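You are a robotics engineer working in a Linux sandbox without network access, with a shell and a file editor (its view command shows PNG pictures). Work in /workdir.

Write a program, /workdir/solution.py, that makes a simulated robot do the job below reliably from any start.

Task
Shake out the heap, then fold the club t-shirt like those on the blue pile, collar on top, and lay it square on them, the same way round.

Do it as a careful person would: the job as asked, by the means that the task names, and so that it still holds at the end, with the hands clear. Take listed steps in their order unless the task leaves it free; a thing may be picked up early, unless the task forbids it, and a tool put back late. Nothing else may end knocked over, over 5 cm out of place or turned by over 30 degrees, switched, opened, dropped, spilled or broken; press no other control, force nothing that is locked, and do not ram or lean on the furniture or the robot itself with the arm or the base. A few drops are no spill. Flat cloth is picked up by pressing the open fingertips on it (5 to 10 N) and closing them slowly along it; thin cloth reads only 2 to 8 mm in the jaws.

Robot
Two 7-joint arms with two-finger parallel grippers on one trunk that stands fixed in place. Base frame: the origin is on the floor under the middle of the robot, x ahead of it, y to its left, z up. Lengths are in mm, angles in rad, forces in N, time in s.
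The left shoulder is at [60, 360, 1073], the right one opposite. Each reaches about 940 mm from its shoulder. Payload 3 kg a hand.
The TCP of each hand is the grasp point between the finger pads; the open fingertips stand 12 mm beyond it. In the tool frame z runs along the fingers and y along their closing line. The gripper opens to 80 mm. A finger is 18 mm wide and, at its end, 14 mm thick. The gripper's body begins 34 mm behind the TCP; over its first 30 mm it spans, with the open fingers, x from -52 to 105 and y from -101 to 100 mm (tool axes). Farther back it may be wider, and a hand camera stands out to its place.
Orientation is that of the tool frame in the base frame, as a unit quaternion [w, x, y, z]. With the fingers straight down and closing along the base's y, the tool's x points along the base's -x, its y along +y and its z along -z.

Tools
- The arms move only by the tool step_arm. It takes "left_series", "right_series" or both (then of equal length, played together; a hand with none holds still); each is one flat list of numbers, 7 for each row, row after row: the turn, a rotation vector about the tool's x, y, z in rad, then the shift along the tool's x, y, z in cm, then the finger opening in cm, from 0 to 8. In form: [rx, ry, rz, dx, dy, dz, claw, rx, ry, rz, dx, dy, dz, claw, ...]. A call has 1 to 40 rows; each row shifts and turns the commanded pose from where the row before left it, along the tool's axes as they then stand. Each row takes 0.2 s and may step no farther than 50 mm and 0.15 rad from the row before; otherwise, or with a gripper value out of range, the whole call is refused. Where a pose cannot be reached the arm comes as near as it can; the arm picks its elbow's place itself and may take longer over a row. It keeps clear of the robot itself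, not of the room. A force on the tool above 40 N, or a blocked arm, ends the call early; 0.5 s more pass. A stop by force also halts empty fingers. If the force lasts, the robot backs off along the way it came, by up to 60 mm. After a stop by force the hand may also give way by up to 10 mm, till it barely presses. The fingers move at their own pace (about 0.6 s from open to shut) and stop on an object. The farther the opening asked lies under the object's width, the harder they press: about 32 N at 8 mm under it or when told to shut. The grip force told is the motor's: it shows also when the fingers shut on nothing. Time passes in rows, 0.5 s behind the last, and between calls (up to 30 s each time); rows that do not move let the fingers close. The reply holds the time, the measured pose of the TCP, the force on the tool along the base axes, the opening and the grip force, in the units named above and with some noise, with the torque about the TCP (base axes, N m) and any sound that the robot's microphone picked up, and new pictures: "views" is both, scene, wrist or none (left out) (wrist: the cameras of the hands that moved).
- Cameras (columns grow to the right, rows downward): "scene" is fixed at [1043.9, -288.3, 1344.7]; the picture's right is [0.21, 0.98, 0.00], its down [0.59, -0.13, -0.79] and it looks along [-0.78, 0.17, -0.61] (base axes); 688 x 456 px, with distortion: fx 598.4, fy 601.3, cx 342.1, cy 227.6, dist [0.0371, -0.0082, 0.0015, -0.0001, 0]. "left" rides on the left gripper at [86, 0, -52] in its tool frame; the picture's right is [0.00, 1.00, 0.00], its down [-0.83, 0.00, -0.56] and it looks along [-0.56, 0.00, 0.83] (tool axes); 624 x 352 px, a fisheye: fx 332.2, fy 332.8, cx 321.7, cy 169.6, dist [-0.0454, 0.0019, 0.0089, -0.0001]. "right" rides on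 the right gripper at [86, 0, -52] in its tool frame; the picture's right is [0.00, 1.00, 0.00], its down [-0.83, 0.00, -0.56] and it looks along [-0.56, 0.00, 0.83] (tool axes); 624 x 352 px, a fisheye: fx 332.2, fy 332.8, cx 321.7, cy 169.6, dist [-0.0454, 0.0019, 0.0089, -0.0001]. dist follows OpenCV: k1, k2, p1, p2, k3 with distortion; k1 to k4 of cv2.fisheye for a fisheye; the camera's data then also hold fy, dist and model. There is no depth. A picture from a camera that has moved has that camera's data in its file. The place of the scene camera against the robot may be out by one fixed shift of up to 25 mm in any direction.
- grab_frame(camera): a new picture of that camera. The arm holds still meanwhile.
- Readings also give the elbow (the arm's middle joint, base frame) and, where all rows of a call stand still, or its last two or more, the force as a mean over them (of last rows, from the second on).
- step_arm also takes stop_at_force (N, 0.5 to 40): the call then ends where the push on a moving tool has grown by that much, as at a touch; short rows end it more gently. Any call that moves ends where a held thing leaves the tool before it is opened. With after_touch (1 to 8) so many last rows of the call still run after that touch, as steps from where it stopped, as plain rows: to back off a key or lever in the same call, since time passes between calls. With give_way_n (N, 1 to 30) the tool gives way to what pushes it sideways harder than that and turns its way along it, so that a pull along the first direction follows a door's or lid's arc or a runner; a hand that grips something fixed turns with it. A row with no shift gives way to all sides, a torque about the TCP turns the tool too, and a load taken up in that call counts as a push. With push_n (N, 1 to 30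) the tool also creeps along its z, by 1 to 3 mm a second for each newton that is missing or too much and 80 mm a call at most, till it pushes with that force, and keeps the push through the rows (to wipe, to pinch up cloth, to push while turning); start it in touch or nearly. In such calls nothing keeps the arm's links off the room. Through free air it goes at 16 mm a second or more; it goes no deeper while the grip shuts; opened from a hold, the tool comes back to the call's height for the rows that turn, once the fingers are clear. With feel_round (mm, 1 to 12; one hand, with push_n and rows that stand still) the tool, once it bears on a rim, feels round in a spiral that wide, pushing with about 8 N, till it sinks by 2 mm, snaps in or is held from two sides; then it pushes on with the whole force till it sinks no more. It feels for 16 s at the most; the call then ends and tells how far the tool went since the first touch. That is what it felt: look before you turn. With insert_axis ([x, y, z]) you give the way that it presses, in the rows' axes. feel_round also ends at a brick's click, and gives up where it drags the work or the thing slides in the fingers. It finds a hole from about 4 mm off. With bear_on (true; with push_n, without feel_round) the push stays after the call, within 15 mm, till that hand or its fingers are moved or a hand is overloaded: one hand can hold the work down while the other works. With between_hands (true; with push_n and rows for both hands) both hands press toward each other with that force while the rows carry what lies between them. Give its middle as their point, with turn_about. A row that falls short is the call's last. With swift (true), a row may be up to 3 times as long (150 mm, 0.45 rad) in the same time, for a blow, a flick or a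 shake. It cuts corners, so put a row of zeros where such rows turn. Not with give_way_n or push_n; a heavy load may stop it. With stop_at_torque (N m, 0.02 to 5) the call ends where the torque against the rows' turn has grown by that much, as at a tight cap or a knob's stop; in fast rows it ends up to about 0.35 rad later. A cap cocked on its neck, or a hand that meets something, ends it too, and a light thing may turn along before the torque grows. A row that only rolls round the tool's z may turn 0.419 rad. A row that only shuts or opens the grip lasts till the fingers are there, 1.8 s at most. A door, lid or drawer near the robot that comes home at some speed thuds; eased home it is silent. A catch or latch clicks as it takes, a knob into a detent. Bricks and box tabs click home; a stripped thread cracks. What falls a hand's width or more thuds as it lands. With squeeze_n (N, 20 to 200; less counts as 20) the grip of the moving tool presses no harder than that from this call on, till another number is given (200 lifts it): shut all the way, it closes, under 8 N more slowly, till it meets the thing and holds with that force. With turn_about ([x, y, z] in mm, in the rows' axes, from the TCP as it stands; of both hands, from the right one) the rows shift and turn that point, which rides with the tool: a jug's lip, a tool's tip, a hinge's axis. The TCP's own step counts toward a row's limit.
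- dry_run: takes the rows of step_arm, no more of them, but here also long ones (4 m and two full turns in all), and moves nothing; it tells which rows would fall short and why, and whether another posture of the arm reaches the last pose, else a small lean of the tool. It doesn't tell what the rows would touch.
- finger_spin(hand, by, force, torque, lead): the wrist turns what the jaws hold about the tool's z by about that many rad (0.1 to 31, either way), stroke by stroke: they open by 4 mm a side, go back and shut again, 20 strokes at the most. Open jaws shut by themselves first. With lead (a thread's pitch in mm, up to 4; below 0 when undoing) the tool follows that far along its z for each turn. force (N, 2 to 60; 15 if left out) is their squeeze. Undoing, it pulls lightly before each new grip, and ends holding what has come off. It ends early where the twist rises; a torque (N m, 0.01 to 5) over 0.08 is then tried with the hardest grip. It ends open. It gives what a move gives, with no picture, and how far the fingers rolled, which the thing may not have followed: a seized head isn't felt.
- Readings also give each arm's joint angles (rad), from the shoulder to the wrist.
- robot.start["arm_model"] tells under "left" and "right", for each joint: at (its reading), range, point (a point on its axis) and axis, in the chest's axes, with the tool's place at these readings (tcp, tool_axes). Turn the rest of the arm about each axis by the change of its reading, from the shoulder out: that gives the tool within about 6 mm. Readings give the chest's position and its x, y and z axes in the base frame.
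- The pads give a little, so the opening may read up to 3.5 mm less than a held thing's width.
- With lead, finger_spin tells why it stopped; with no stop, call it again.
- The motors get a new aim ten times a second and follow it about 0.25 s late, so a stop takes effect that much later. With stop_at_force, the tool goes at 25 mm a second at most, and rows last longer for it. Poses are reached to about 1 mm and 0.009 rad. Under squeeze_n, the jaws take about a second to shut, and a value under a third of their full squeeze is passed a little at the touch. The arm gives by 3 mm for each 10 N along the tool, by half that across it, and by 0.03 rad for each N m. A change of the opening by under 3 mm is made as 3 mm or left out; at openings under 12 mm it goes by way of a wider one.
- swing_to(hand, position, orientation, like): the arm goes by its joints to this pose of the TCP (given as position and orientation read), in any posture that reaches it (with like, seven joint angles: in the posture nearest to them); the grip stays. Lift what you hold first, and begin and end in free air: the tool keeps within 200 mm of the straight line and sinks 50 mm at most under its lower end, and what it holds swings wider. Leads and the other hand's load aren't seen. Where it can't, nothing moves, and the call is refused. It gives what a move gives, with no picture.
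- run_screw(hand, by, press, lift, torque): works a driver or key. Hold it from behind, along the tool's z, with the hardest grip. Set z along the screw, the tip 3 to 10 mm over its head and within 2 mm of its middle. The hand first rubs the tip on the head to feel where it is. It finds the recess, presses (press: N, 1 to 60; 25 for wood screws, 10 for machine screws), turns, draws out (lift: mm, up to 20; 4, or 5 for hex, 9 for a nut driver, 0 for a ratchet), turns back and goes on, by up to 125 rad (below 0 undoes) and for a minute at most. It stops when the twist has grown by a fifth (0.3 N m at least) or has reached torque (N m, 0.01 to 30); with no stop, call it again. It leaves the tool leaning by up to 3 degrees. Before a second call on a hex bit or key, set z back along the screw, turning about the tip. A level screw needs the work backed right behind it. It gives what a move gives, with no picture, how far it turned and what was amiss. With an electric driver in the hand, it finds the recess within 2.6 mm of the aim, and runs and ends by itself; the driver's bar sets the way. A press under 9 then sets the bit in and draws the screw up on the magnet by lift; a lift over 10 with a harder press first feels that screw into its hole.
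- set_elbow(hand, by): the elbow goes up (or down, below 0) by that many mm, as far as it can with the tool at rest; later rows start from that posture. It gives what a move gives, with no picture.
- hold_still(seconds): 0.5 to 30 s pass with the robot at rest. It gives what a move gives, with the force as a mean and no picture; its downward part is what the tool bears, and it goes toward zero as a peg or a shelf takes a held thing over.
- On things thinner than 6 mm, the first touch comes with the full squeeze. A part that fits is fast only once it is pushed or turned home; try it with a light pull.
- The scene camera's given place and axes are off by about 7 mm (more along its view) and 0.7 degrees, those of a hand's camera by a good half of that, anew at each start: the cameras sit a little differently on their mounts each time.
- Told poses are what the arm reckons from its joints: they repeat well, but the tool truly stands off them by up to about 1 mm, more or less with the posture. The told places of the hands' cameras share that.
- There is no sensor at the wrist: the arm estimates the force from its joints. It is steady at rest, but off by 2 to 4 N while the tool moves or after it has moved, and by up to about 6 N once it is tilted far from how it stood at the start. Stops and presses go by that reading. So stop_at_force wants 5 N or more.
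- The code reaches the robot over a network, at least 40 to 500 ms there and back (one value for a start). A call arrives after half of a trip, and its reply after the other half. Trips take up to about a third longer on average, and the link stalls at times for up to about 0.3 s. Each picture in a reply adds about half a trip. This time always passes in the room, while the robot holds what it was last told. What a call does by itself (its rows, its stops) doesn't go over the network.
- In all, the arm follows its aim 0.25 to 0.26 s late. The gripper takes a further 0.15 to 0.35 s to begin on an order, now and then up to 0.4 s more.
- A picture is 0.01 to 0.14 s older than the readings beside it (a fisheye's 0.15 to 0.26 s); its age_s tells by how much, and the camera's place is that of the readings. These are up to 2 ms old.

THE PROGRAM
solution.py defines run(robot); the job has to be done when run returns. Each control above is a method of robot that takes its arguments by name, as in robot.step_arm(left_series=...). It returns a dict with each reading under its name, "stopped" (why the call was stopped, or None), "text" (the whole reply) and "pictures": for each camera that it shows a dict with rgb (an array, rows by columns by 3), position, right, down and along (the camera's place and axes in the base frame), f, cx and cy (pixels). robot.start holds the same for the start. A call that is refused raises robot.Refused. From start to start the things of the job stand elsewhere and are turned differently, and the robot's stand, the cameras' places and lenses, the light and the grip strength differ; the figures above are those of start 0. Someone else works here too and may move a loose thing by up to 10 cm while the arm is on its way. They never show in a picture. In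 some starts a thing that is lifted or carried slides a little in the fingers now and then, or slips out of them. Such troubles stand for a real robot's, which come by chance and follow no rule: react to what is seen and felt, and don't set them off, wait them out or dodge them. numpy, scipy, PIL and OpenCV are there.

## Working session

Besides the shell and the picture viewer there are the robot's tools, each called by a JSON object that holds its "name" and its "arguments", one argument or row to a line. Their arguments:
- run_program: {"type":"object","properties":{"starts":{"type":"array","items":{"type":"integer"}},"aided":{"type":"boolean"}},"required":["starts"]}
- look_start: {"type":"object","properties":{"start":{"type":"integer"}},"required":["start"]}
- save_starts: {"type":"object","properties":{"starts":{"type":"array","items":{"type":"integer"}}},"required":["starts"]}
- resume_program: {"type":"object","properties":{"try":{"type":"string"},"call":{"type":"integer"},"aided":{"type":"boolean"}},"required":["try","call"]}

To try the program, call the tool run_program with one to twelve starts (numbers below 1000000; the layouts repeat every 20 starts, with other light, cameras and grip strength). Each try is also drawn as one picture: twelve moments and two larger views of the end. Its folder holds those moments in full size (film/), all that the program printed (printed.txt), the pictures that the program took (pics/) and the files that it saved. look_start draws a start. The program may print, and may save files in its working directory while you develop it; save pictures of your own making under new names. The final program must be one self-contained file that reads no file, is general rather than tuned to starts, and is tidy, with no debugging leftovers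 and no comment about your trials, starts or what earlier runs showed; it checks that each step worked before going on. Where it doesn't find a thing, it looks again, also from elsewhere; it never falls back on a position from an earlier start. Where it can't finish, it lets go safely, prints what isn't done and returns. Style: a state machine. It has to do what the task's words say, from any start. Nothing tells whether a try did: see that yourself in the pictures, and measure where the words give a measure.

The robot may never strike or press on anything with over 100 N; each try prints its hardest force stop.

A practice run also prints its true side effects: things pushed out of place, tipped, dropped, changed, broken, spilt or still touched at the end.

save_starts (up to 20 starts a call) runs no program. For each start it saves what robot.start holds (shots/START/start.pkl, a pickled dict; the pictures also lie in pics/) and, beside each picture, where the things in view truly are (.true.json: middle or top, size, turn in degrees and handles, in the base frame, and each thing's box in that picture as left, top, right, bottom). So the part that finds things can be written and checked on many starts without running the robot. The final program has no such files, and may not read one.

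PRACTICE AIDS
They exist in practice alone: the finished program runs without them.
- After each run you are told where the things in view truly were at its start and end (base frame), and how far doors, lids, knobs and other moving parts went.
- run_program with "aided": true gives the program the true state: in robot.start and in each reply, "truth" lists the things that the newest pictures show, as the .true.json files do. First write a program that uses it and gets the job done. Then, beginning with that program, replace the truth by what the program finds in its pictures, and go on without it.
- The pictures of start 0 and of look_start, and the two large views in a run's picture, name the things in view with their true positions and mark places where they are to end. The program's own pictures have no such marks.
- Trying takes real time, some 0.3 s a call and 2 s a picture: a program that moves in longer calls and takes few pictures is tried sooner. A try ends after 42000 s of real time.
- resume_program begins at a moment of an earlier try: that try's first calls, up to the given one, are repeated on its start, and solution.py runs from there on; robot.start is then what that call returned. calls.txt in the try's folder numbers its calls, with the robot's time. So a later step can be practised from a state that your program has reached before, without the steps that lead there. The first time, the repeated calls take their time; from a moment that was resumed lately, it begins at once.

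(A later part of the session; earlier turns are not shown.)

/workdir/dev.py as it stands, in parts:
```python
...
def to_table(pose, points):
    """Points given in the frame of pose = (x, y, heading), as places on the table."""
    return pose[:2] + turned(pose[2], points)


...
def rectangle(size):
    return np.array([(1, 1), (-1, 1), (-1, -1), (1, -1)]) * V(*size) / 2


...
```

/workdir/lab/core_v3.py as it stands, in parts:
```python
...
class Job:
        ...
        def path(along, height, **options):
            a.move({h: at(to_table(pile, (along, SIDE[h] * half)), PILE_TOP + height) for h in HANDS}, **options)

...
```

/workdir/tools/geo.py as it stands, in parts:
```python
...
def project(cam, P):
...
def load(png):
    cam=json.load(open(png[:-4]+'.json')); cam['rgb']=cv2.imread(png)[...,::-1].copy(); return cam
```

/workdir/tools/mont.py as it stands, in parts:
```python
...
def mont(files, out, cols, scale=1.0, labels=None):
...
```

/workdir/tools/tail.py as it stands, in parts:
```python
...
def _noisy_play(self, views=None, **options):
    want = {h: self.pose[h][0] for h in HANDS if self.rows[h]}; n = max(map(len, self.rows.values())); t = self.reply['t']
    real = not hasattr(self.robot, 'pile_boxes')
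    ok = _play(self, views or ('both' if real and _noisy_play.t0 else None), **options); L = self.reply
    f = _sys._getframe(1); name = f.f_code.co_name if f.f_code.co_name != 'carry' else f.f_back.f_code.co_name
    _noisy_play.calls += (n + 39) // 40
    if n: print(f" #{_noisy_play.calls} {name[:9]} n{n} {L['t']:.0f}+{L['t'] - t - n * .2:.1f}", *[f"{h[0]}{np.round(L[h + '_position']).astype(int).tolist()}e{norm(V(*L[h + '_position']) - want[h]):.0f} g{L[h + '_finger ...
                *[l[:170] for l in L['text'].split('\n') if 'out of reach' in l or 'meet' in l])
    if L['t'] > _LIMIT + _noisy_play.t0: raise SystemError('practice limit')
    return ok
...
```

View /workdir/runs/017_start7/film.png

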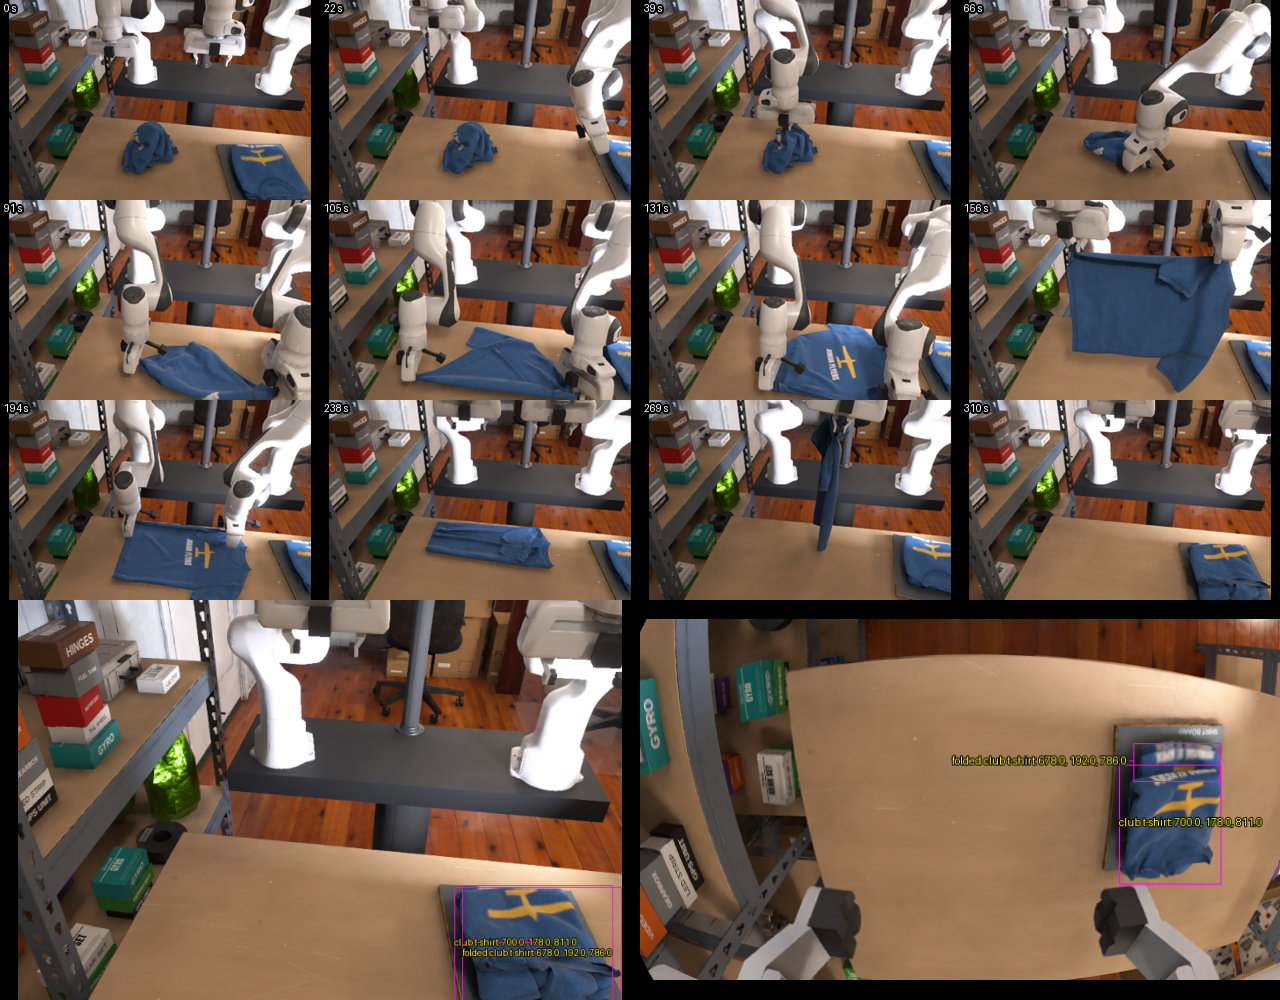

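View /workdir/view/a.png

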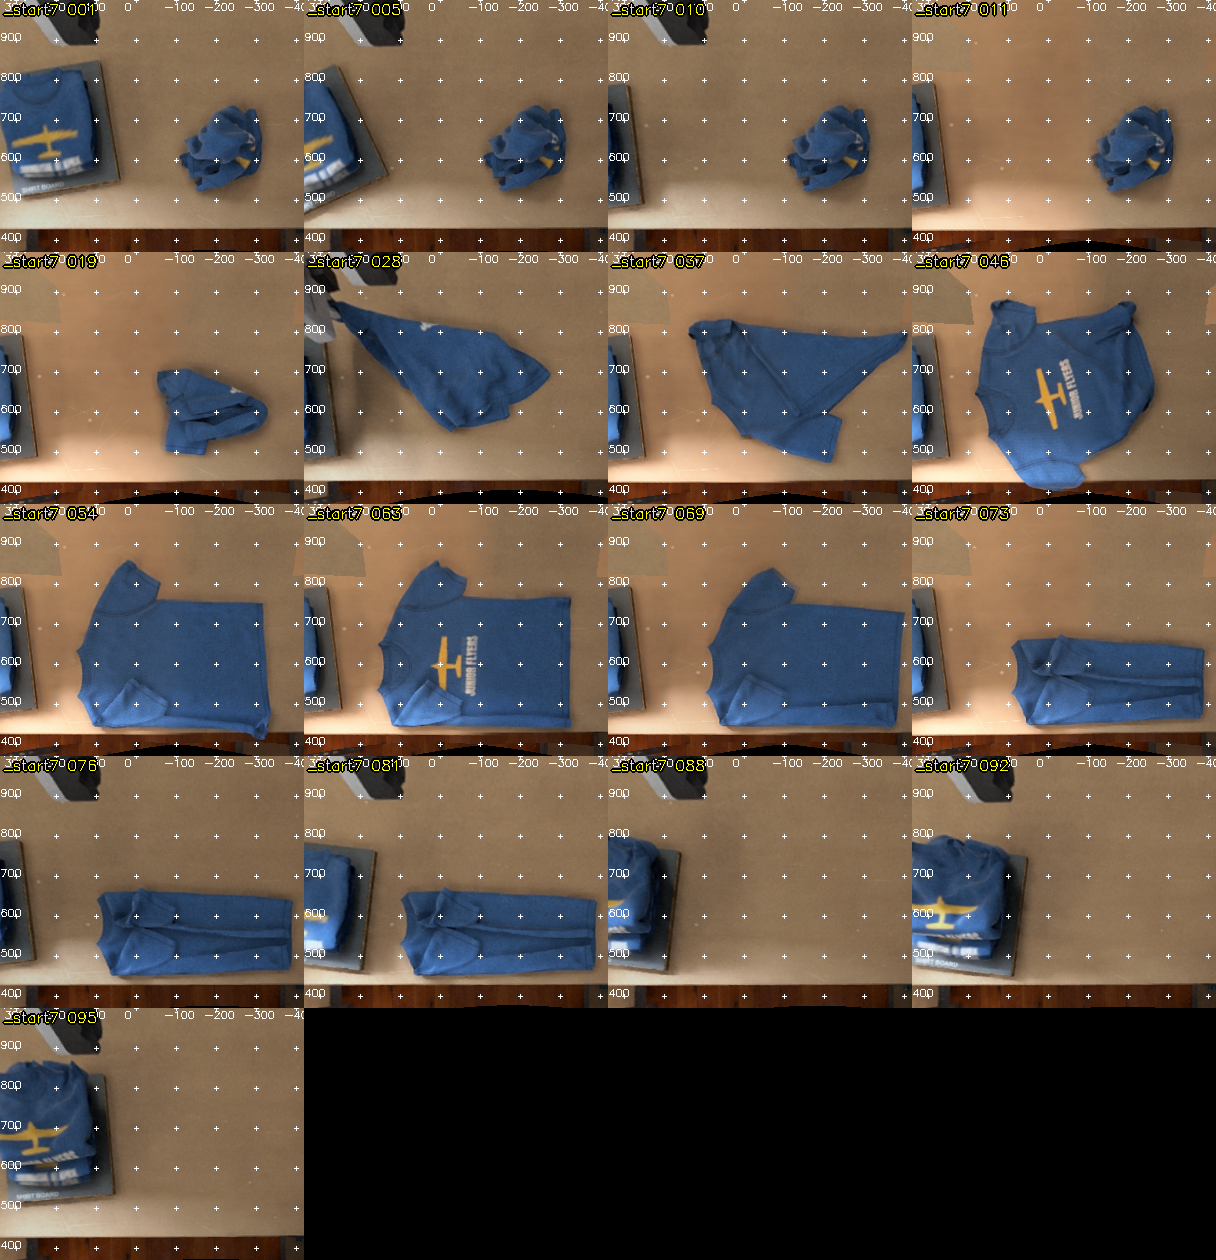

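```bash
cd /workdir; cat > tools/pile.py <<'E'
# pile.py RUN N:x,y,heading ... : close top view of the pile at z=808 with the pile's outline
import sys; sys.path[:0]=['/workdir/tools','/workdir']
from geo import *; from mont import mont; import core as m
ims=[];names=[]
for a in sys.argv[1:]:
    run,n,p=a.split(':'); pose=np.array(eval(p),float); c=load(f'/workdir/runs/{run}/pics/{n}_left.png')
    s=.8; U,W=np.meshgrid(np.arange(190,-190,-s),np.arange(170,-170,-s),indexing='ij'); P=m.to_table(pose,np.dstack([U,W]))
    uv=project(c,np.dstack([P,np.full_like(U,805)])).astype(np.float32); im=cv2.remap(c['rgb'],uv[...,0],uv[...,1],cv2.INTER_CUBIC); im=np.uint8(255*(im/255)**.7)
    cv2.rectangle(im,(int((170-107.5)/s),int((190-122)/s)),(int((170+107.5)/s),int((190+122)/s)),(255,0,0),1); ims.append(im); names.append(a)
mont(ims,'/workdir/view/a.png',4,1,names)
E
sed -n 1,30p tools/geo.py; python3 tools/pile.py 017_start7:001:678,193,9 017_start7:088:627,297,-7 017_start7:095:676,192,6; ls runs/017_start7/film; grep -v swing runs/017_start7/printed.txt | cut -c1-200 | sed -n 12,62p
```

```text
import numpy as np, cv2, json, pickle
def project(cam, P):
    P=np.asarray(P,float); d=P-np.asarray(cam['position'])
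    x=d@np.asarray(cam['right']); y=d@np.asarray(cam['down']); z=d@np.asarray(cam['along'])
    k=cam['dist']
    if cam['model']=='fisheye':
        r=np.hypot(x,y)+1e-9; th=np.arctan2(r,z); t2=th*th
        s=th*(1+t2*(k[0]+t2*(k[1]+t2*(k[2]+t2*k[3]))))/r
        u,v=x*s,y*s; ok=th<1.25
    else:
        zz=np.maximum(z,1e-3); a,b=x/zz,y/zz; r2=a*a+b*b; g=1+r2*(k[0]+r2*(k[1]+r2*k[4]))
        u=a*g+2*k[2]*a*b+k[3]*(r2+2*a*a); v=b*g+k[2]*(r2+2*b*b)+2*k[3]*a*b; ok=(z>1)&(r2<1.2)
    U=np.where(ok,cam['f']*u+cam['cx'],-1e4); V=np.where(ok,cam['fy']*v+cam['cy'],-1e4)
    return np.stack([U,V],-1)
def ortho(cam,z=740,x0=250,x1=1150,y0=-700,y1=800,s=2.0):
    # picture: up = +x, left = +y
    xs=np.arange(x1,x0,-s); ys=np.arange(y1,y0,-s)
    X,Y=np.meshgrid(xs,ys,indexing='ij')
    uv=project(cam,np.stack([X,Y,np.full_like(X,z)],-1)).astype(np.float32)
    return cv2.remap(np.ascontiguousarray(cam['rgb'][...,::-1]),uv[...,0],uv[...,1],cv2.INTER_LINEAR)
def grid(im,x1=1150,y1=800,s=2.0,step=100):
    im=im.copy()
    for x in range(0,1500,step):
        r=int((x1-x)/s)
        if 0<=r<im.shape[0]:
            cv2.putText(im,str(x),(0,r),0,0.35,(255,255,255),1)
            for y in range(-1000,1000,step):
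                c=int((y1-y)/s); cv2.drawMarker(im,(c,r),(255,255,255),0,5,1)
    for y in range(-1000,1000,step):
        c=int((y1-y)/s); cv2.putText(im,str(y),(c-12,10),0,0.35,(255,255,255),1)
00_0s.png
01_22s.png
02_39s.png
03_66s.png
04_91s.png
05_105s.png
06_131s.png
07_156s.png
08_194s.png
09_238s.png
10_269s.png
11_310s.png
 #10 shake_out n13 39+6.1 l[401,370,1119]e1 g79.9 q-0.1,-0.0,1.2 r[624,-227,872]e1 g3.0 q0.2,-0.1,0.6 
 #11 shake_out n12 43+1.1 r[630,60,1241]e1 g3.0 q0.4,-0.2,1.5 
 #12 shake n9 46+1.3 r[630,61,1241]e1 g3.0 q0.4,-0.2,1.5 
 #13 look n33 54+1.4 l[539,30,1213]e0 g79.9 q0.3,0.0,1.7 r[540,-230,1214]e1 g79.9 q0.4,0.1,1.6 
  own [[624,-59,760],[624,-126,767],[518,-61,741],[691,-52,746],[521,-109,741]] 0.23
== shake_out -> hang_from_tip t54 r630
 #14 pinch n26 66+6.8 l[682,-74,774]e1 g4.1 q0.4,-0.5,1.0 r[401,-369,1120]e1 g79.9 q0.2,0.1,1.3 
 #15 hang_from n14 69+0.7 l[630,-110,1370]e0 g3.8 q0.4,-0.2,1.1 
 #16 shake n9 72+1.2 l[630,-110,1370]e1 g3.8 q0.4,-0.2,1.1 
 #17 hang_from n25 79+1.5 l[802,198,831]e2 g3.8 q0.3,-0.3,1.0 
== hang_from_tip -> stretch_ends t79 r1097
 #18 look n7 81+0.9 r[540,-179,1212]e1 g79.9 q0.5,0.1,1.6 
  own [[551,-28,744],[690,-275,742],[585,-165,743],[796,218,826],[644,50,752]] 0.43
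 #19 pinch n17 91+6.8 l[801,199,830]e1 g3.8 q0.3,-0.3,1.0 r[692,-249,774]e1 g2.7 q0.1,-0.1,0.6 
 #20 hang n10 94+1.2 l[480,115,1130]e1 g3.8 q0.5,0.1,1.2 r[480,-335,1130]e0 g2.7 q0.0,0.0,1.2 
 #21 hang n5 98+2.5 l[480,172,1131]e13 g3.8 q0.4,0.1,1.2 r[480,-391,1130]e14 g2.7 q-0.0,-0.0,1.2 in row 5 (left hand): the force on the tool changed by as much
 #22 shake n10 101+0.8 l[481,164,1131]e1 g3.8 q0.4,0.1,1.2 r[480,-384,1130]e1 g2.7 q-0.0,-0.0,1.2 
 #23 put_down n19 105+0.7 l[776,163,766]e2 g3.8 q0.1,-0.5,0.3 r[775,-384,766]e2 g2.7 q0.0,0.0,0.2 
== stretch_ends -> spread t105 r1547
 #24 look n17 110+1.4 l[540,30,1212]e1 g79.9 q0.3,0.0,1.7 r[539,-231,1213]e1 g79.7 q0.2,0.1,1.6 
  own [[602,-144,751],[780,-404,750],[475,-206,748],[785,133,774],[586,46,742]] 0.62
  fit [ 914. -310.  132.] down share 0.58
  holds [31,sleeve,True,right] [72,shoulder,False,right] [82,shoulder,True,right] [101,sleeve,False,right] [{r:[780,-385],l:[495,-202]}]
 #25 pinch n16 116+3.0 l[495,-202,774]e1 g3.0 q0.3,-0.4,0.8 r[781,-386,776]e2 g3.8 q0.0,-0.1,0.8 
 #26 hang n14 120+0.9 l[480,109,1276]e2 g3.0 q0.5,0.1,1.6 r[480,-218,1276]e1 g3.5 q0.1,0.0,1.6 
 #27 hang n6 123+1.6 l[480,148,1276]e47 g3.0 q0.4,0.1,1.6 r[480,-258,1275]e47 g3.5 q0.1,0.0,1.6 in row 4 (left hand): the force on the tool changed by as much
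 #28 shake n10 126+0.8 l[479,140,1276]e1 g3.0 q0.4,0.1,1.6 r[478,-251,1276]e2 g3.5 q0.1,0.0,1.6 
 #29 put_down n23 131+0.9 l[835,138,764]e2 g3.0 q0.2,-0.5,0.5 r[789,-249,765]e2 g3.5 q-0.1,-0.0,0.3 
== spread -> spread t131 r1892
 #30 look n19 136+1.6 l[539,31,1212]e1 g79.7 q0.2,0.1,1.7 r[539,-230,1213]e1 g79.9 q0.2,0.1,1.6 
  own [[614,-235,742],[863,-199,767],[858,141,762],[407,-12,692],[596,163,742]] 0.83
  fit [ 728. -298.  106.] up share 0.8
  check lies_open False [10, 59, 5, 3, 7, 16] (22, 24, 20, 22, 45, 40)
  holds [105,shoulder,False,right] [115,shoulder,True,right] [120,shoulder,False,right] [196,sleeve,True,right] [{r:[854,-195],l:[746,142]}]
 #31 pinch n17 147+7.0 l[747,142,774]e1 g3.0 q0.2,-0.3,0.8 r[854,-195,776]e1 g3.2 q0.1,-0.1,0.6 
 #32 hang n10 150+1.2 l[680,59,1195]e0 g3.0 q0.4,-0.2,1.6 r[679,-281,1196]e2 g3.2 q0.1,-0.0,1.5 
 #33 hang n6 152+1.2 l[680,89,1194]e51 g3.0 q0.4,-0.2,1.5 r[679,-310,1195]e50 g3.5 q0.1,-0.0,1.5 in row 3 (left hand): the force on the tool changed by as much
 #34 shake n10 156+1.3 l[680,81,1195]e1 g3.0 q0.4,-0.2,1.6 r[680,-302,1195]e1 g3.2 q0.1,-0.0,1.5 
 #35 put_down n24 162+0.9 l[470,82,764]e1 g3.0 q0.5,-0.1,0.7 r[471,-303,765]e2 g3.2 q0.1,-0.0,0.7 
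== spread -> spread t162 r2333
 #36 look n17 170+5.6 l[540,31,1213]e1 g79.9 q0.5,0.0,1.7 r[540,-231,1213]e1 g79.9 q0.2,0.1,1.6 
  own [[744,-317,742],[428,-325,752],[563,28,751],[841,37,747],[581,143,742]] 0.85
  fit [ 594. -331.   90.] down share 0.81
  holds [43,shoulder,False,right] [85,shoulder,False,right] [95,shoulder,True,right] [103,hem,True,left] [{r:[733,-296],l:[736,82]}]
 #37 pinch n16 180+6.6 l[738,81,774]e2 g3.5 q0.5,-0.5,0.9 r[734,-298,774]e2 g3.0 q-0.0,0.0,0.7 
 #38 hang n9 183+0.8 l[681,72,1196]e2 g3.5 q0.6,-0.3,1.6 r[681,-293,1195]e2 g3.0 q-0.0,0.0,1.5 
 #39 hang n5 185+1.4 l[680,99,1196]e41 g3.5 q0.6,-0.3,1.6 r[681,-321,1195]e39 g3.0 q-0.1,0.0,1.4 in row 3 (left hand): the force on the tool changed by as much
 #40 shake n10 188+1.1 l[680,92,1196]e1 g3.5 q0.6,-0.3,1.6 r[680,-314,1196]e1 g3.0 q-0.1,0.0,1.5 
 #41 put_down n24 194+1.0 l[471,93,764]e2 g3.5 q0.6,-0.3,0.8 r[470,-314,765]e1 g3.0 q-0.0,0.1,0.7 
== spread -> spread t194 r3007
 #42 look n17 199+1.2 l[540,32,1212]e2 g79.9 q0.7,-0.0,1.7 r[539,-230,1213]e1 g79.4 q-0.0,0.0,1.6 
```

View /workdir/view/a.png

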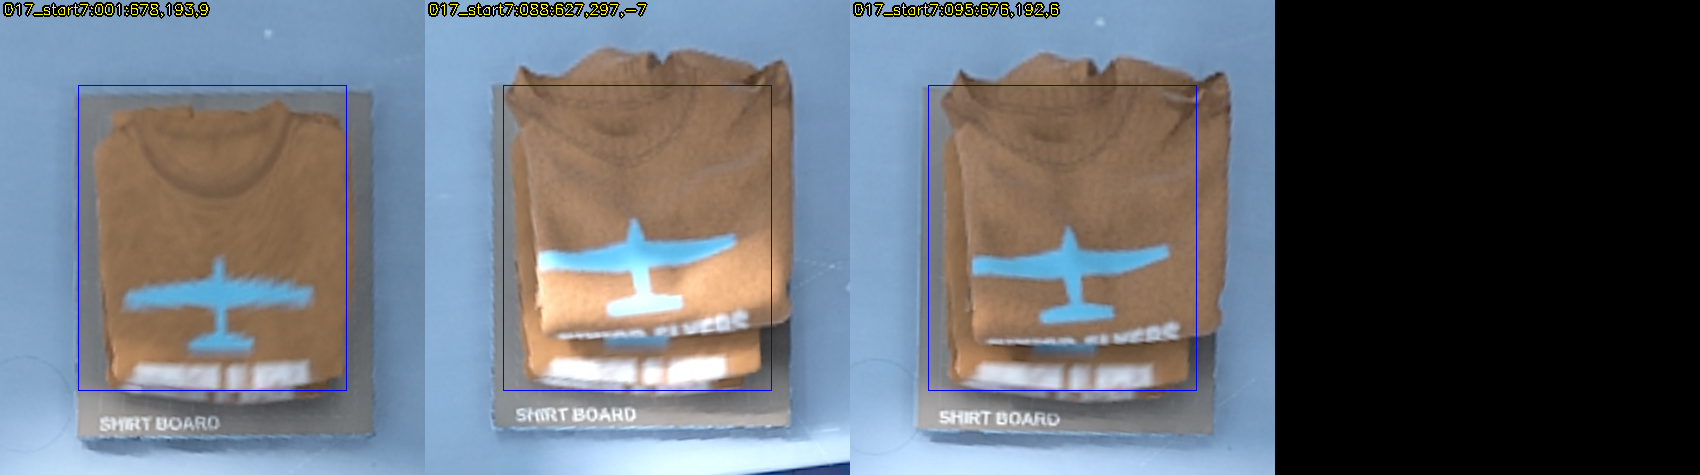

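```bash
cd /workdir; sed -i 's/cv2.remap(c\[.rgb.\],/cv2.remap(np.ascontiguousarray(c["rgb"][...,::-1]),/; s/(255,0,0),1)/(0,0,255),1)/' tools/pile.py; sed -i "s/real = not hasattr(self.robot, 'pile_boxes')/real = type(self.robot).__name__ == 'Robot'/" tools/tail.py; grep -v swing runs/017_start7/printed.txt | cut -c1-200 | sed -n 62,74p; python3 tools/tops.py runs/017_start9 c=5 s=2.6 a=10;  grep -v 'swing\|shake n\|look n' runs/017_start9/printed.txt | cut -c1-175 | sed -n 8,140p | sed 's/ q[-0-9.,]* / /g; s/in row . (.* hand): the force on the tool changed.*/F/'
```

```text
 #42 look n17 199+1.2 l[540,32,1212]e2 g79.9 q0.7,-0.0,1.7 r[539,-230,1213]e1 g79.4 q-0.0,0.0,1.6 
  own [[462,-325,747],[761,-325,750],[844,32,741],[553,44,752],[594,150,742]] 0.87
  fit [ 608. -323.   90.] up share 0.83
  check lies_open True [16, 3, 17, 16, 10, 0] (22, 24, 20, 22, 45, 40)
== spread -> fold_first_side t202 r3132
 #45 pinch n17 212+6.7 l[737,95,775]e4 g2.7 q0.3,-0.4,0.8 r[714,-307,773]e2 g3.0 q0.1,-0.1,0.6 
 #46 put_down n30 219+0.8 l[472,44,765]e2 g2.7 q0.5,-0.1,0.8 r[471,-361,763]e2 g3.0 q0.1,-0.0,0.7 
== fold_first_side -> fold_other_side t219 r3693
 #47 look n17 224+1.6 l[540,31,1213]e1 g79.9 q0.5,0.0,1.7 r[539,-230,1212]e1 g79.9 q0.1,0.1,1.6 
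  own [[720,-397,742],[503,-371,746],[570,9,748],[812,-42,745],[590,87,742]] 0.81
  check fold_other_side False [2, 29, 24, 9, 6, 4, 2] (14, 22, 20, 20, 22, 22, 26)
 #48 pinch n18 231+2.9 l[779,-8,776]e4 g3.0 q0.3,-0.4,0.7 r[712,-378,773]e2 g3.2 q-0.1,0.1,0.6 
 #49 put_down n11 234+0.8 l[602,0,772]e3 g3.0 q0.4,-0.4,0.7 r[583,-372,771]e2 g3.2 q-0.1,0.1,0.4 
 #10 shake_out n13 38+3.4 l[400,369,1119]e2 g79.9 r[637,-207,871]e1 g4.1 
 #11 shake_out n11 42+1.0 r[630,61,1240]e1 g3.7 
  own [[566,-154,741],[605,-189,778],[693,-50,741],[553,-21,749],[683,-62,754]] 0.28
== shake_out -> hang_from_tip t53 r599
 #14 pinch n19 59+2.9 l[553,-43,774]e1 g3.4 r[400,-369,1120]e1 g79.9 
 #15 hang_from n14 63+0.8 l[631,-110,1370]e1 g3.4 
 #17 hang_from n25 72+0.8 l[800,199,830]e1 g3.4 
== hang_from_tip -> stretch_ends t72 r950
  own [[684,-118,754],[472,-206,742],[615,-189,746],[797,219,816],[687,28,741]] 0.39
 #19 pinch n14 80+2.4 l[800,199,829]e1 g3.4 r[501,-200,774]e1 g3.7 
 #20 hang n11 83+1.1 l[480,135,1130]e0 g3.4 r[480,-353,1130]e1 g3.7 
 #21 hang n4 86+2.0 l[480,172,1130]e13 g3.4 r[480,-391,1129]e14 g3.7 F
 #23 put_down n19 94+1.6 l[775,163,764]e1 g3.4 r[775,-382,765]e2 g3.4 
== stretch_ends -> spread t94 r1370
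  own [[590,-137,747],[786,-402,748],[482,-222,748],[809,168,754],[583,43,742]] 0.63
  fit [ 932. -280.  138.] down share 0.6
  holds [56,sleeve,True,right] [96,shoulder,False,right] [106,shoulder,True,right] [126,sleeve,False,right] [{r:[791,-379],l:[503,-217]}]
 #25 pinch n16 109+6.6 l[503,-219,775]e2 g3.1 r[791,-379,773]e1 g5.4 
 #26 hang n15 113+0.9 l[480,104,1275]e1 g3.1 r[479,-212,1276]e1 g5.4 
 #27 hang n7 116+1.2 l[480,136,1275]e59 g3.1 r[480,-245,1276]e60 g5.4 F
 #29 put_down n23 125+1.6 l[830,126,763]e3 g3.1 r[785,-237,763]e1 g5.4 
== spread -> spread t125 r1789
  own [[582,-197,742],[842,-232,758],[870,129,755],[411,25,667],[593,171,742]] 0.85
  fit [ 699. -292.  105.] up share 0.82
  check lies_open False [9, 56, 12, 8, 3, 15] (22, 24, 20, 22, 45, 40)
  holds [76,shoulder,False,right] [86,shoulder,True,right] [121,shoulder,False,right] [171,hem,True,left] [{r:[833,-222],l:[732,142]}]
 #31 pinch n17 141+6.8 l[731,140,773]e2 g3.4 r[832,-221,774]e2 g4.1 
 #32 hang n10 144+0.8 l[680,72,1194]e1 g3.4 r[679,-291,1193]e2 g3.7 
 #33 hang n5 146+1.2 l[680,92,1194]e49 g3.4 r[680,-311,1193]e49 g4.1 F
 #35 put_down n24 157+1.6 l[469,83,766]e2 g3.4 r[469,-304,764]e1 g3.7 
== spread -> spread t157 r2313
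  own [[736,-327,742],[464,-324,771],[567,16,753],[839,44,745],[569,134,742]] 0.81
  fit [ 607. -330.   90.] down share 0.78
  holds [64,shoulder,False,right] [74,shoulder,True,right] [101,shoulder,False,right] [118,hem,True,left] [{r:[453,-313],l:[472,94]}]
 #38 pinch n17 174+6.7 l[473,95,773]e2 g4.1 r[452,-314,774]e2 g3.7 
 #39 hang n10 176+0.8 l[679,87,1194]e1 g4.1 r[678,-308,1195]e3 g3.7 
 #40 hang n4 179+1.6 l[679,112,1194]e28 g4.1 r[679,-333,1195]e27 g3.7 F
 #42 put_down n22 187+0.9 l[471,105,765]e2 g3.7 r[470,-326,764]e1 g3.7 
== spread -> spread t187 r2940
  own [[735,-317,742],[468,-327,757],[554,41,751],[823,58,746],[548,141,742]] 0.81
  fit [ 576. -330.   95.] down share 0.76
  holds [28,shoulder,False,right] [67,sleeve,True,right] [67,sleeve,False,right] [106,hem,True,left] [{r:[713,-300],l:[684,96]}]
 #45 pinch n16 200+3.2 l[686,98,775]e3 g3.4 r[713,-301,774]e1 g3.4 
 #46 hang n9 203+0.9 l[680,82,1196]e2 g3.4 r[680,-301,1194]e1 g3.4 
 #47 hang n4 205+1.5 l[680,107,1196]e33 g3.4 r[680,-326,1194]e34 g3.4 F
 #49 put_down n24 214+0.9 l[472,100,764]e2 g3.4 r[470,-318,764]e0 g3.4 
== spread -> spread t214 r3770
  own [[468,-328,746],[765,-314,744],[835,60,741],[573,49,749],[569,155,742]] 0.84
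  fit [ 585. -322.   92.] up share 0.8
  check lies_open True [11, 4, 4, 4, 20, 2] (22, 24, 20, 22, 45, 40)
== spread -> fold_first_side t221 r3857
 #52 pinch n17 227+3.0 l[698,112,774]e2 g3.7 r[688,-300,774]e1 g3.4 
 #53 put_down n30 234+1.0 l[471,49,764]e2 g3.4 r[470,-367,764]e0 g3.4 
== fold_first_side -> fold_other_side t234 r4182
  own [[688,-405,742],[509,-380,747],[582,11,748],[813,-38,744],[568,83,742]] 0.77
  check fold_other_side True [3, 1, 6, 10, 2, 3, 1] (14, 22, 20, 20, 22, 22, 26)
 #56 pinch n18 248+3.3 l[767,-32,776]e2 g3.4 r[677,-388,774]e0 g3.1 
 #57 put_down n11 251+0.8 l[591,-20,772]e2 g3.4 r[595,-383,771]e1 g3.1 
== fold_other_side -> bring_pile t251 r4402
  own [[575,-391,761],[528,-383,747],[585,9,747],[624,6,759],[569,80,742]] 0.52
  check bring_pile True [4, 13] (20, 28)
  board [646. 409.  10.] []
 #60 push n21 265+1.4 l[642,476,831]e2 g79.9 r[399,-370,1120]e1 g79.9 
 #61 push n2 269+4.1 l[626,567,832]e2 g79.9 
 #62 push n10 272+1.0 l[693,454,832]e2 g79.9 
  board [649. 298.  -8.] []
== bring_pile -> lay_on_pile t276 r4534
 #64 pinch n18 282+3.3 l[633,61,778]e2 g2.7 r[461,54,781]e1 g2.0 
 #65 lay_on_pi n14 286+1.0 l[633,-92,1248]e2 g2.7 r[458,-99,1250]e1 g2.0 
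 #66 lay_on_pi n17 290+0.9 l[757,372,1272]e2 g2.7 r[735,197,1270]e1 g2.0 
 #67 lay_on_pi n15 294+0.9 l[530,404,1024]e2 g2.7 r[508,228,1022]e1 g2.0 
 #68 put_down n13 298+1.0 l[740,376,836]e2 g2.7 r[717,200,835]e1 g2.0 
== lay_on_pile -> check_result t298 r4857
  board [651. 299.  -8.] []
== check_result -> take_back t307 r4935
 #71 pinch n18 317+6.7 l[734,288,834]e2 g3.4 r[399,-369,1120]e1 g79.9 
 #72 take_back n35 325+1.1 l[628,40,830]e2 g3.4 
== take_back -> clear_table t325 r5340
 #73 push n27 332+1.4 l[544,296,831]e1 g40.5 r[399,-370,1120]e1 g79.9 
  board [656. 170.  19.] []
 #75 push n30 344+1.3 l[603,239,830]e1 g79.9 r[399,-369,1120]e1 g79.9 
  board [618. 390.   0.] []
== clear_table -> spread t348 r5592
  own [[621,72,746],[616,213,742],[503,162,776],[520,211,741],[594,261,765]] 0.21
  fit [731. 508. 244.] down share 0.15
  holds []
== spread -> begin_again t353 r5615
== begin_again -> hang_from_tip t353 r5615
 #79 pinch n19 358+1.7 l[459,188,772]e5 g8.8 r[399,-369,1120]e1 g79.9 in row 18 (left hand): the force on the tool passed its limit 
 #80 pinch n2 360+0.9 l[460,188,794]e1 g8.2 
 #81 hang_from n16 364+0.8 l[638,-108,1369]e8 g7.8 
 #83 hang_from n25 373+0.8 l[793,200,829]e7 g7.8 
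== hang_from_tip -> stretch_ends t373 r6036
  own [[671,-70,746],[734,54,742],[804,130,795],[642,51,741],[754,99,745]] 0.22
== stretch_ends -> hang_from_tip t375 r6088
 #85 pinch n35 388+6.5 l[402,448,1122]e4 g39.8 r[670,-56,772]e3 g7.1 
 #86 hang_from n17 393+0.9 r[631,-109,1368]e2 g6.8 
 #88 hang_from n25 403+1.6 r[798,-423,831]e3 g6.5 
== hang_from_tip -> stretch_ends t403 r6569
  own [[814,-426,829],[685,-230,790],[479,-48,745],[629,-120,744],[511,-67,757]] 0.3
 #91 pinch n14 417+5.9 l[503,-63,774]e1 g5.8 r[798,-423,830]e3 g6.5 
 #92 hang n11 420+0.9 l[481,117,1129]e1 g5.8 r[480,-337,1130]e1 g6.5 
 #93 hang n5 423+2.0 l[481,161,1129]e24 g3.7 r[480,-382,1130]e23 g6.8 F
Trying again: a hand was stopped
 #95 lay_down n19 430+1.0 l[529,154,799]e1 g3.7 r[530,-375,801]e2 g6.5 
 #96 lay_down n3 432+1.4 l[529,154,889]e1 g39.8 r[531,-374,891]e1 g39.4 
== clear_table -> spread t432 r7165
  own [[537,-393,746],[505,-207,742],[500,154,761],[663,-98,741],[542,111,772]] 0.33
  fit [658. 133. 266.] down share 0.29
  holds [201,shoulder,False,left] [246,shoulder,True,left] [293,sleeve,True,left] [328,sleeve,False,left] [{l:[510,132],r:[509,-289]}]
== spread -> begin_again t439 r7177
== begin_again -> hang_from_tip t439 r7177
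 #99 pinch n26 447+2.8 l[400,450,1121]e1 g79.6 r[532,-371,774]e2 g5.4 
 #100 hang_from n16 451+1.0 r[632,-110,1369]e2 g5.1 
Traceback (most recent call last):
  File "solution.py", line 1163, in run
    Job(robot).run()
    ~~~~~~~~~~~~~~^^
  File "solution.py", line 1153, in run
    state = state()
  File "solution.py", line 1187, in g
    r = f(self, *a, **k); L = self.arms.reply if cls is Job else None
  File "solution.py", line 966, in hang_from_tip
    self.carry([hand])
    ~~~~~~~~~~^^^^^^^^
  File "solution.py", line 786, in carry
    ran = self.arms.play(**options)
  File "solution.py", line 1178, in _noisy_play
    if L['t'] > _LIMIT + _noisy_play.t0: raise SystemError('practice limit')
```

View /workdir/view/a.png

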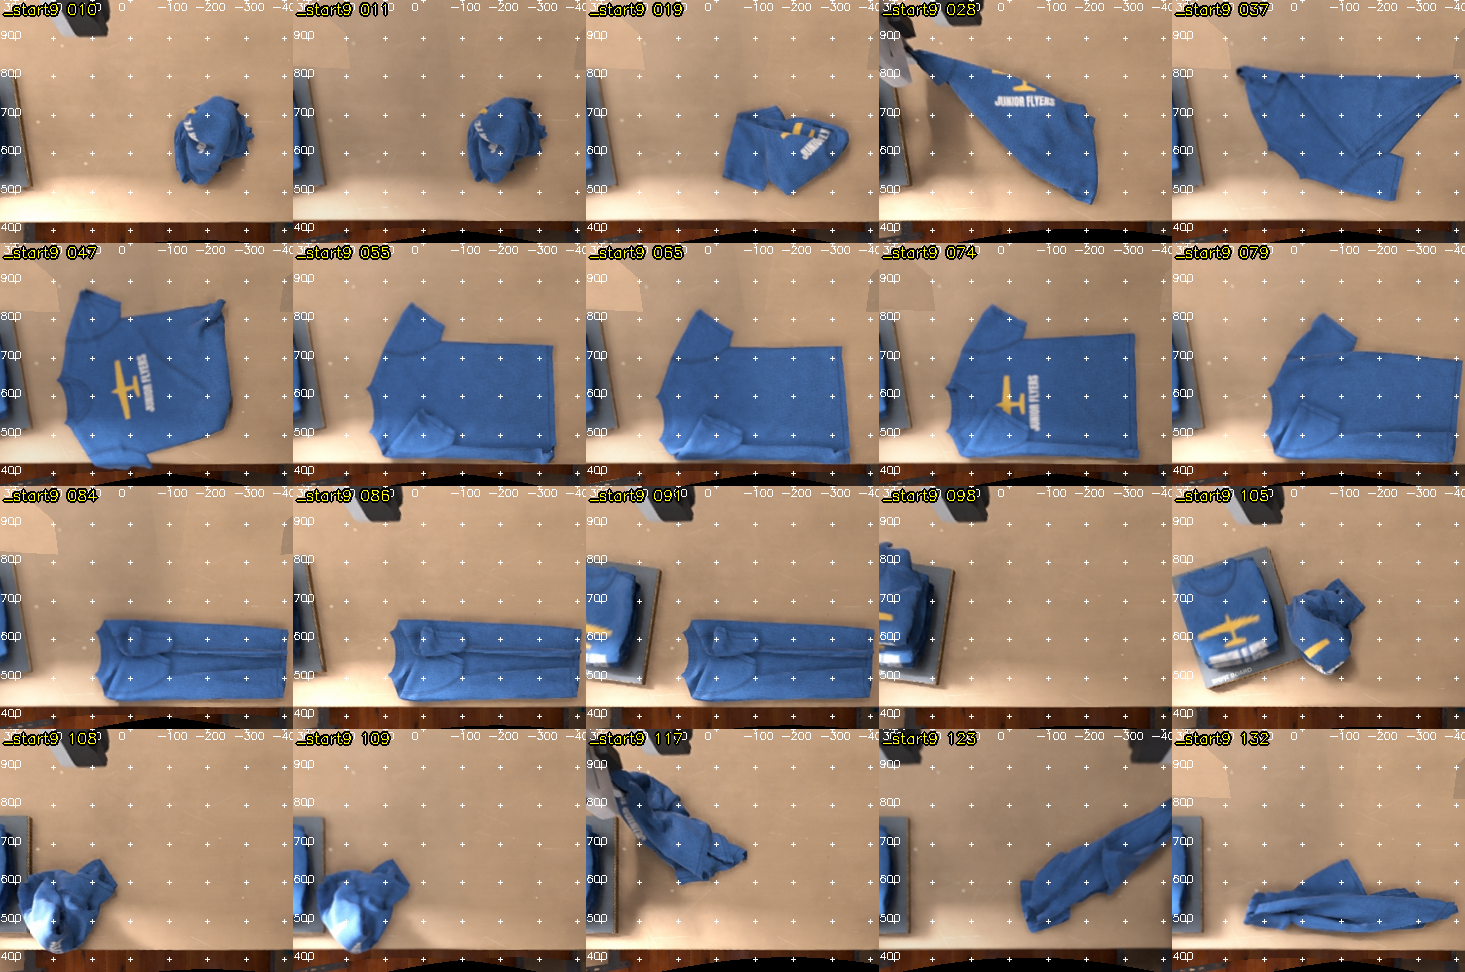

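```bash
cd /workdir; python3 tools/pile.py 017_start9:091:649,298,-8 017_start9:098:649,298,-8 017_start7:081:627,297,-7 017_start7:088:627,297,-7; python3 - <<'E'
import sys; sys.path[:0]=['/workdir/tools','/workdir']
import cv2, numpy as np
a=cv2.imread('/workdir/view/a.png')
I=[cv2.imread(f'/workdir/runs/{r}/pics/{n}.png') for r,n in (('017_start9','098_left'),('017_start9','098_right'),('017_start7','088_right'))]
b=np.concatenate(I,1); b=np.uint8(255*(b/255)**.75); w=max(a.shape[1],b.shape[1])
cv2.imwrite('/workdir/view/a.png',np.concatenate([np.pad(x,((0,0),(0,w-x.shape[1]),(0,0))) for x in (a,b)]))
E
ls runs/017_start9/film; cat shots/7/pics/000_scene.true.json | python3 -c "
import json,sys
t=json.load(sys.stdin)
for o in (t if isinstance(t,list) else t['things']):
    if 'shirt' in o['name']: print(o)"
```

```text
00_0s.png
01_23s.png
02_53s.png
03_72s.png
04_94s.png
05_125s.png
06_161s.png
07_214s.png
08_256s.png
09_307s.png
10_389s.png
11_451s.png
{'name': 'club t-shirt', 'centre': [621.0, -220.0, 775.0], 'corners': [[583.0, -305.0, 750.0], [730.0, -288.0, 744.0], [649.0, -120.0, 746.0], [524.0, -154.0, 750.0]], 'top_z': 868.0, 'own_corners': [[702.0, -225.0, 742.0], [626.0, -243.0, 741.0], [604.0, -122.0, 741.0], [682.0, -293.0, 743.0]], 'lies_open': 0.17, 'neck': [530.0, -167.0, 741.0], 'box': [257, 275, 385, 397]}
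{'name': 'folded club t-shirt', 'centre': [681.0, 192.0, 786.0], 'size': [215.0, 244.0, 21.0], 'yaw': -79.0, 'tilt': 0, 'foot_top_z': [776.0, 796.0], 'box': [502, 328, 680, 458]}
{'name': 'folded club t-shirt', 'centre': [680.0, 202.0, 765.0], 'size': [215.0, 244.0, 21.0], 'yaw': -82.0, 'tilt': 0, 'foot_top_z': [753.0, 777.0], 'box': [508, 375, 675, 459]}
{'name': 'shirt board', 'centre': [678.0, 193.0, 747.0], 'size': [260.0, 300.0, 15.0], 'yaw': -81.0, 'tilt': 0, 'foot_top_z': [740.0, 755.0], 'box': [472, 327, 692, 459]}
```

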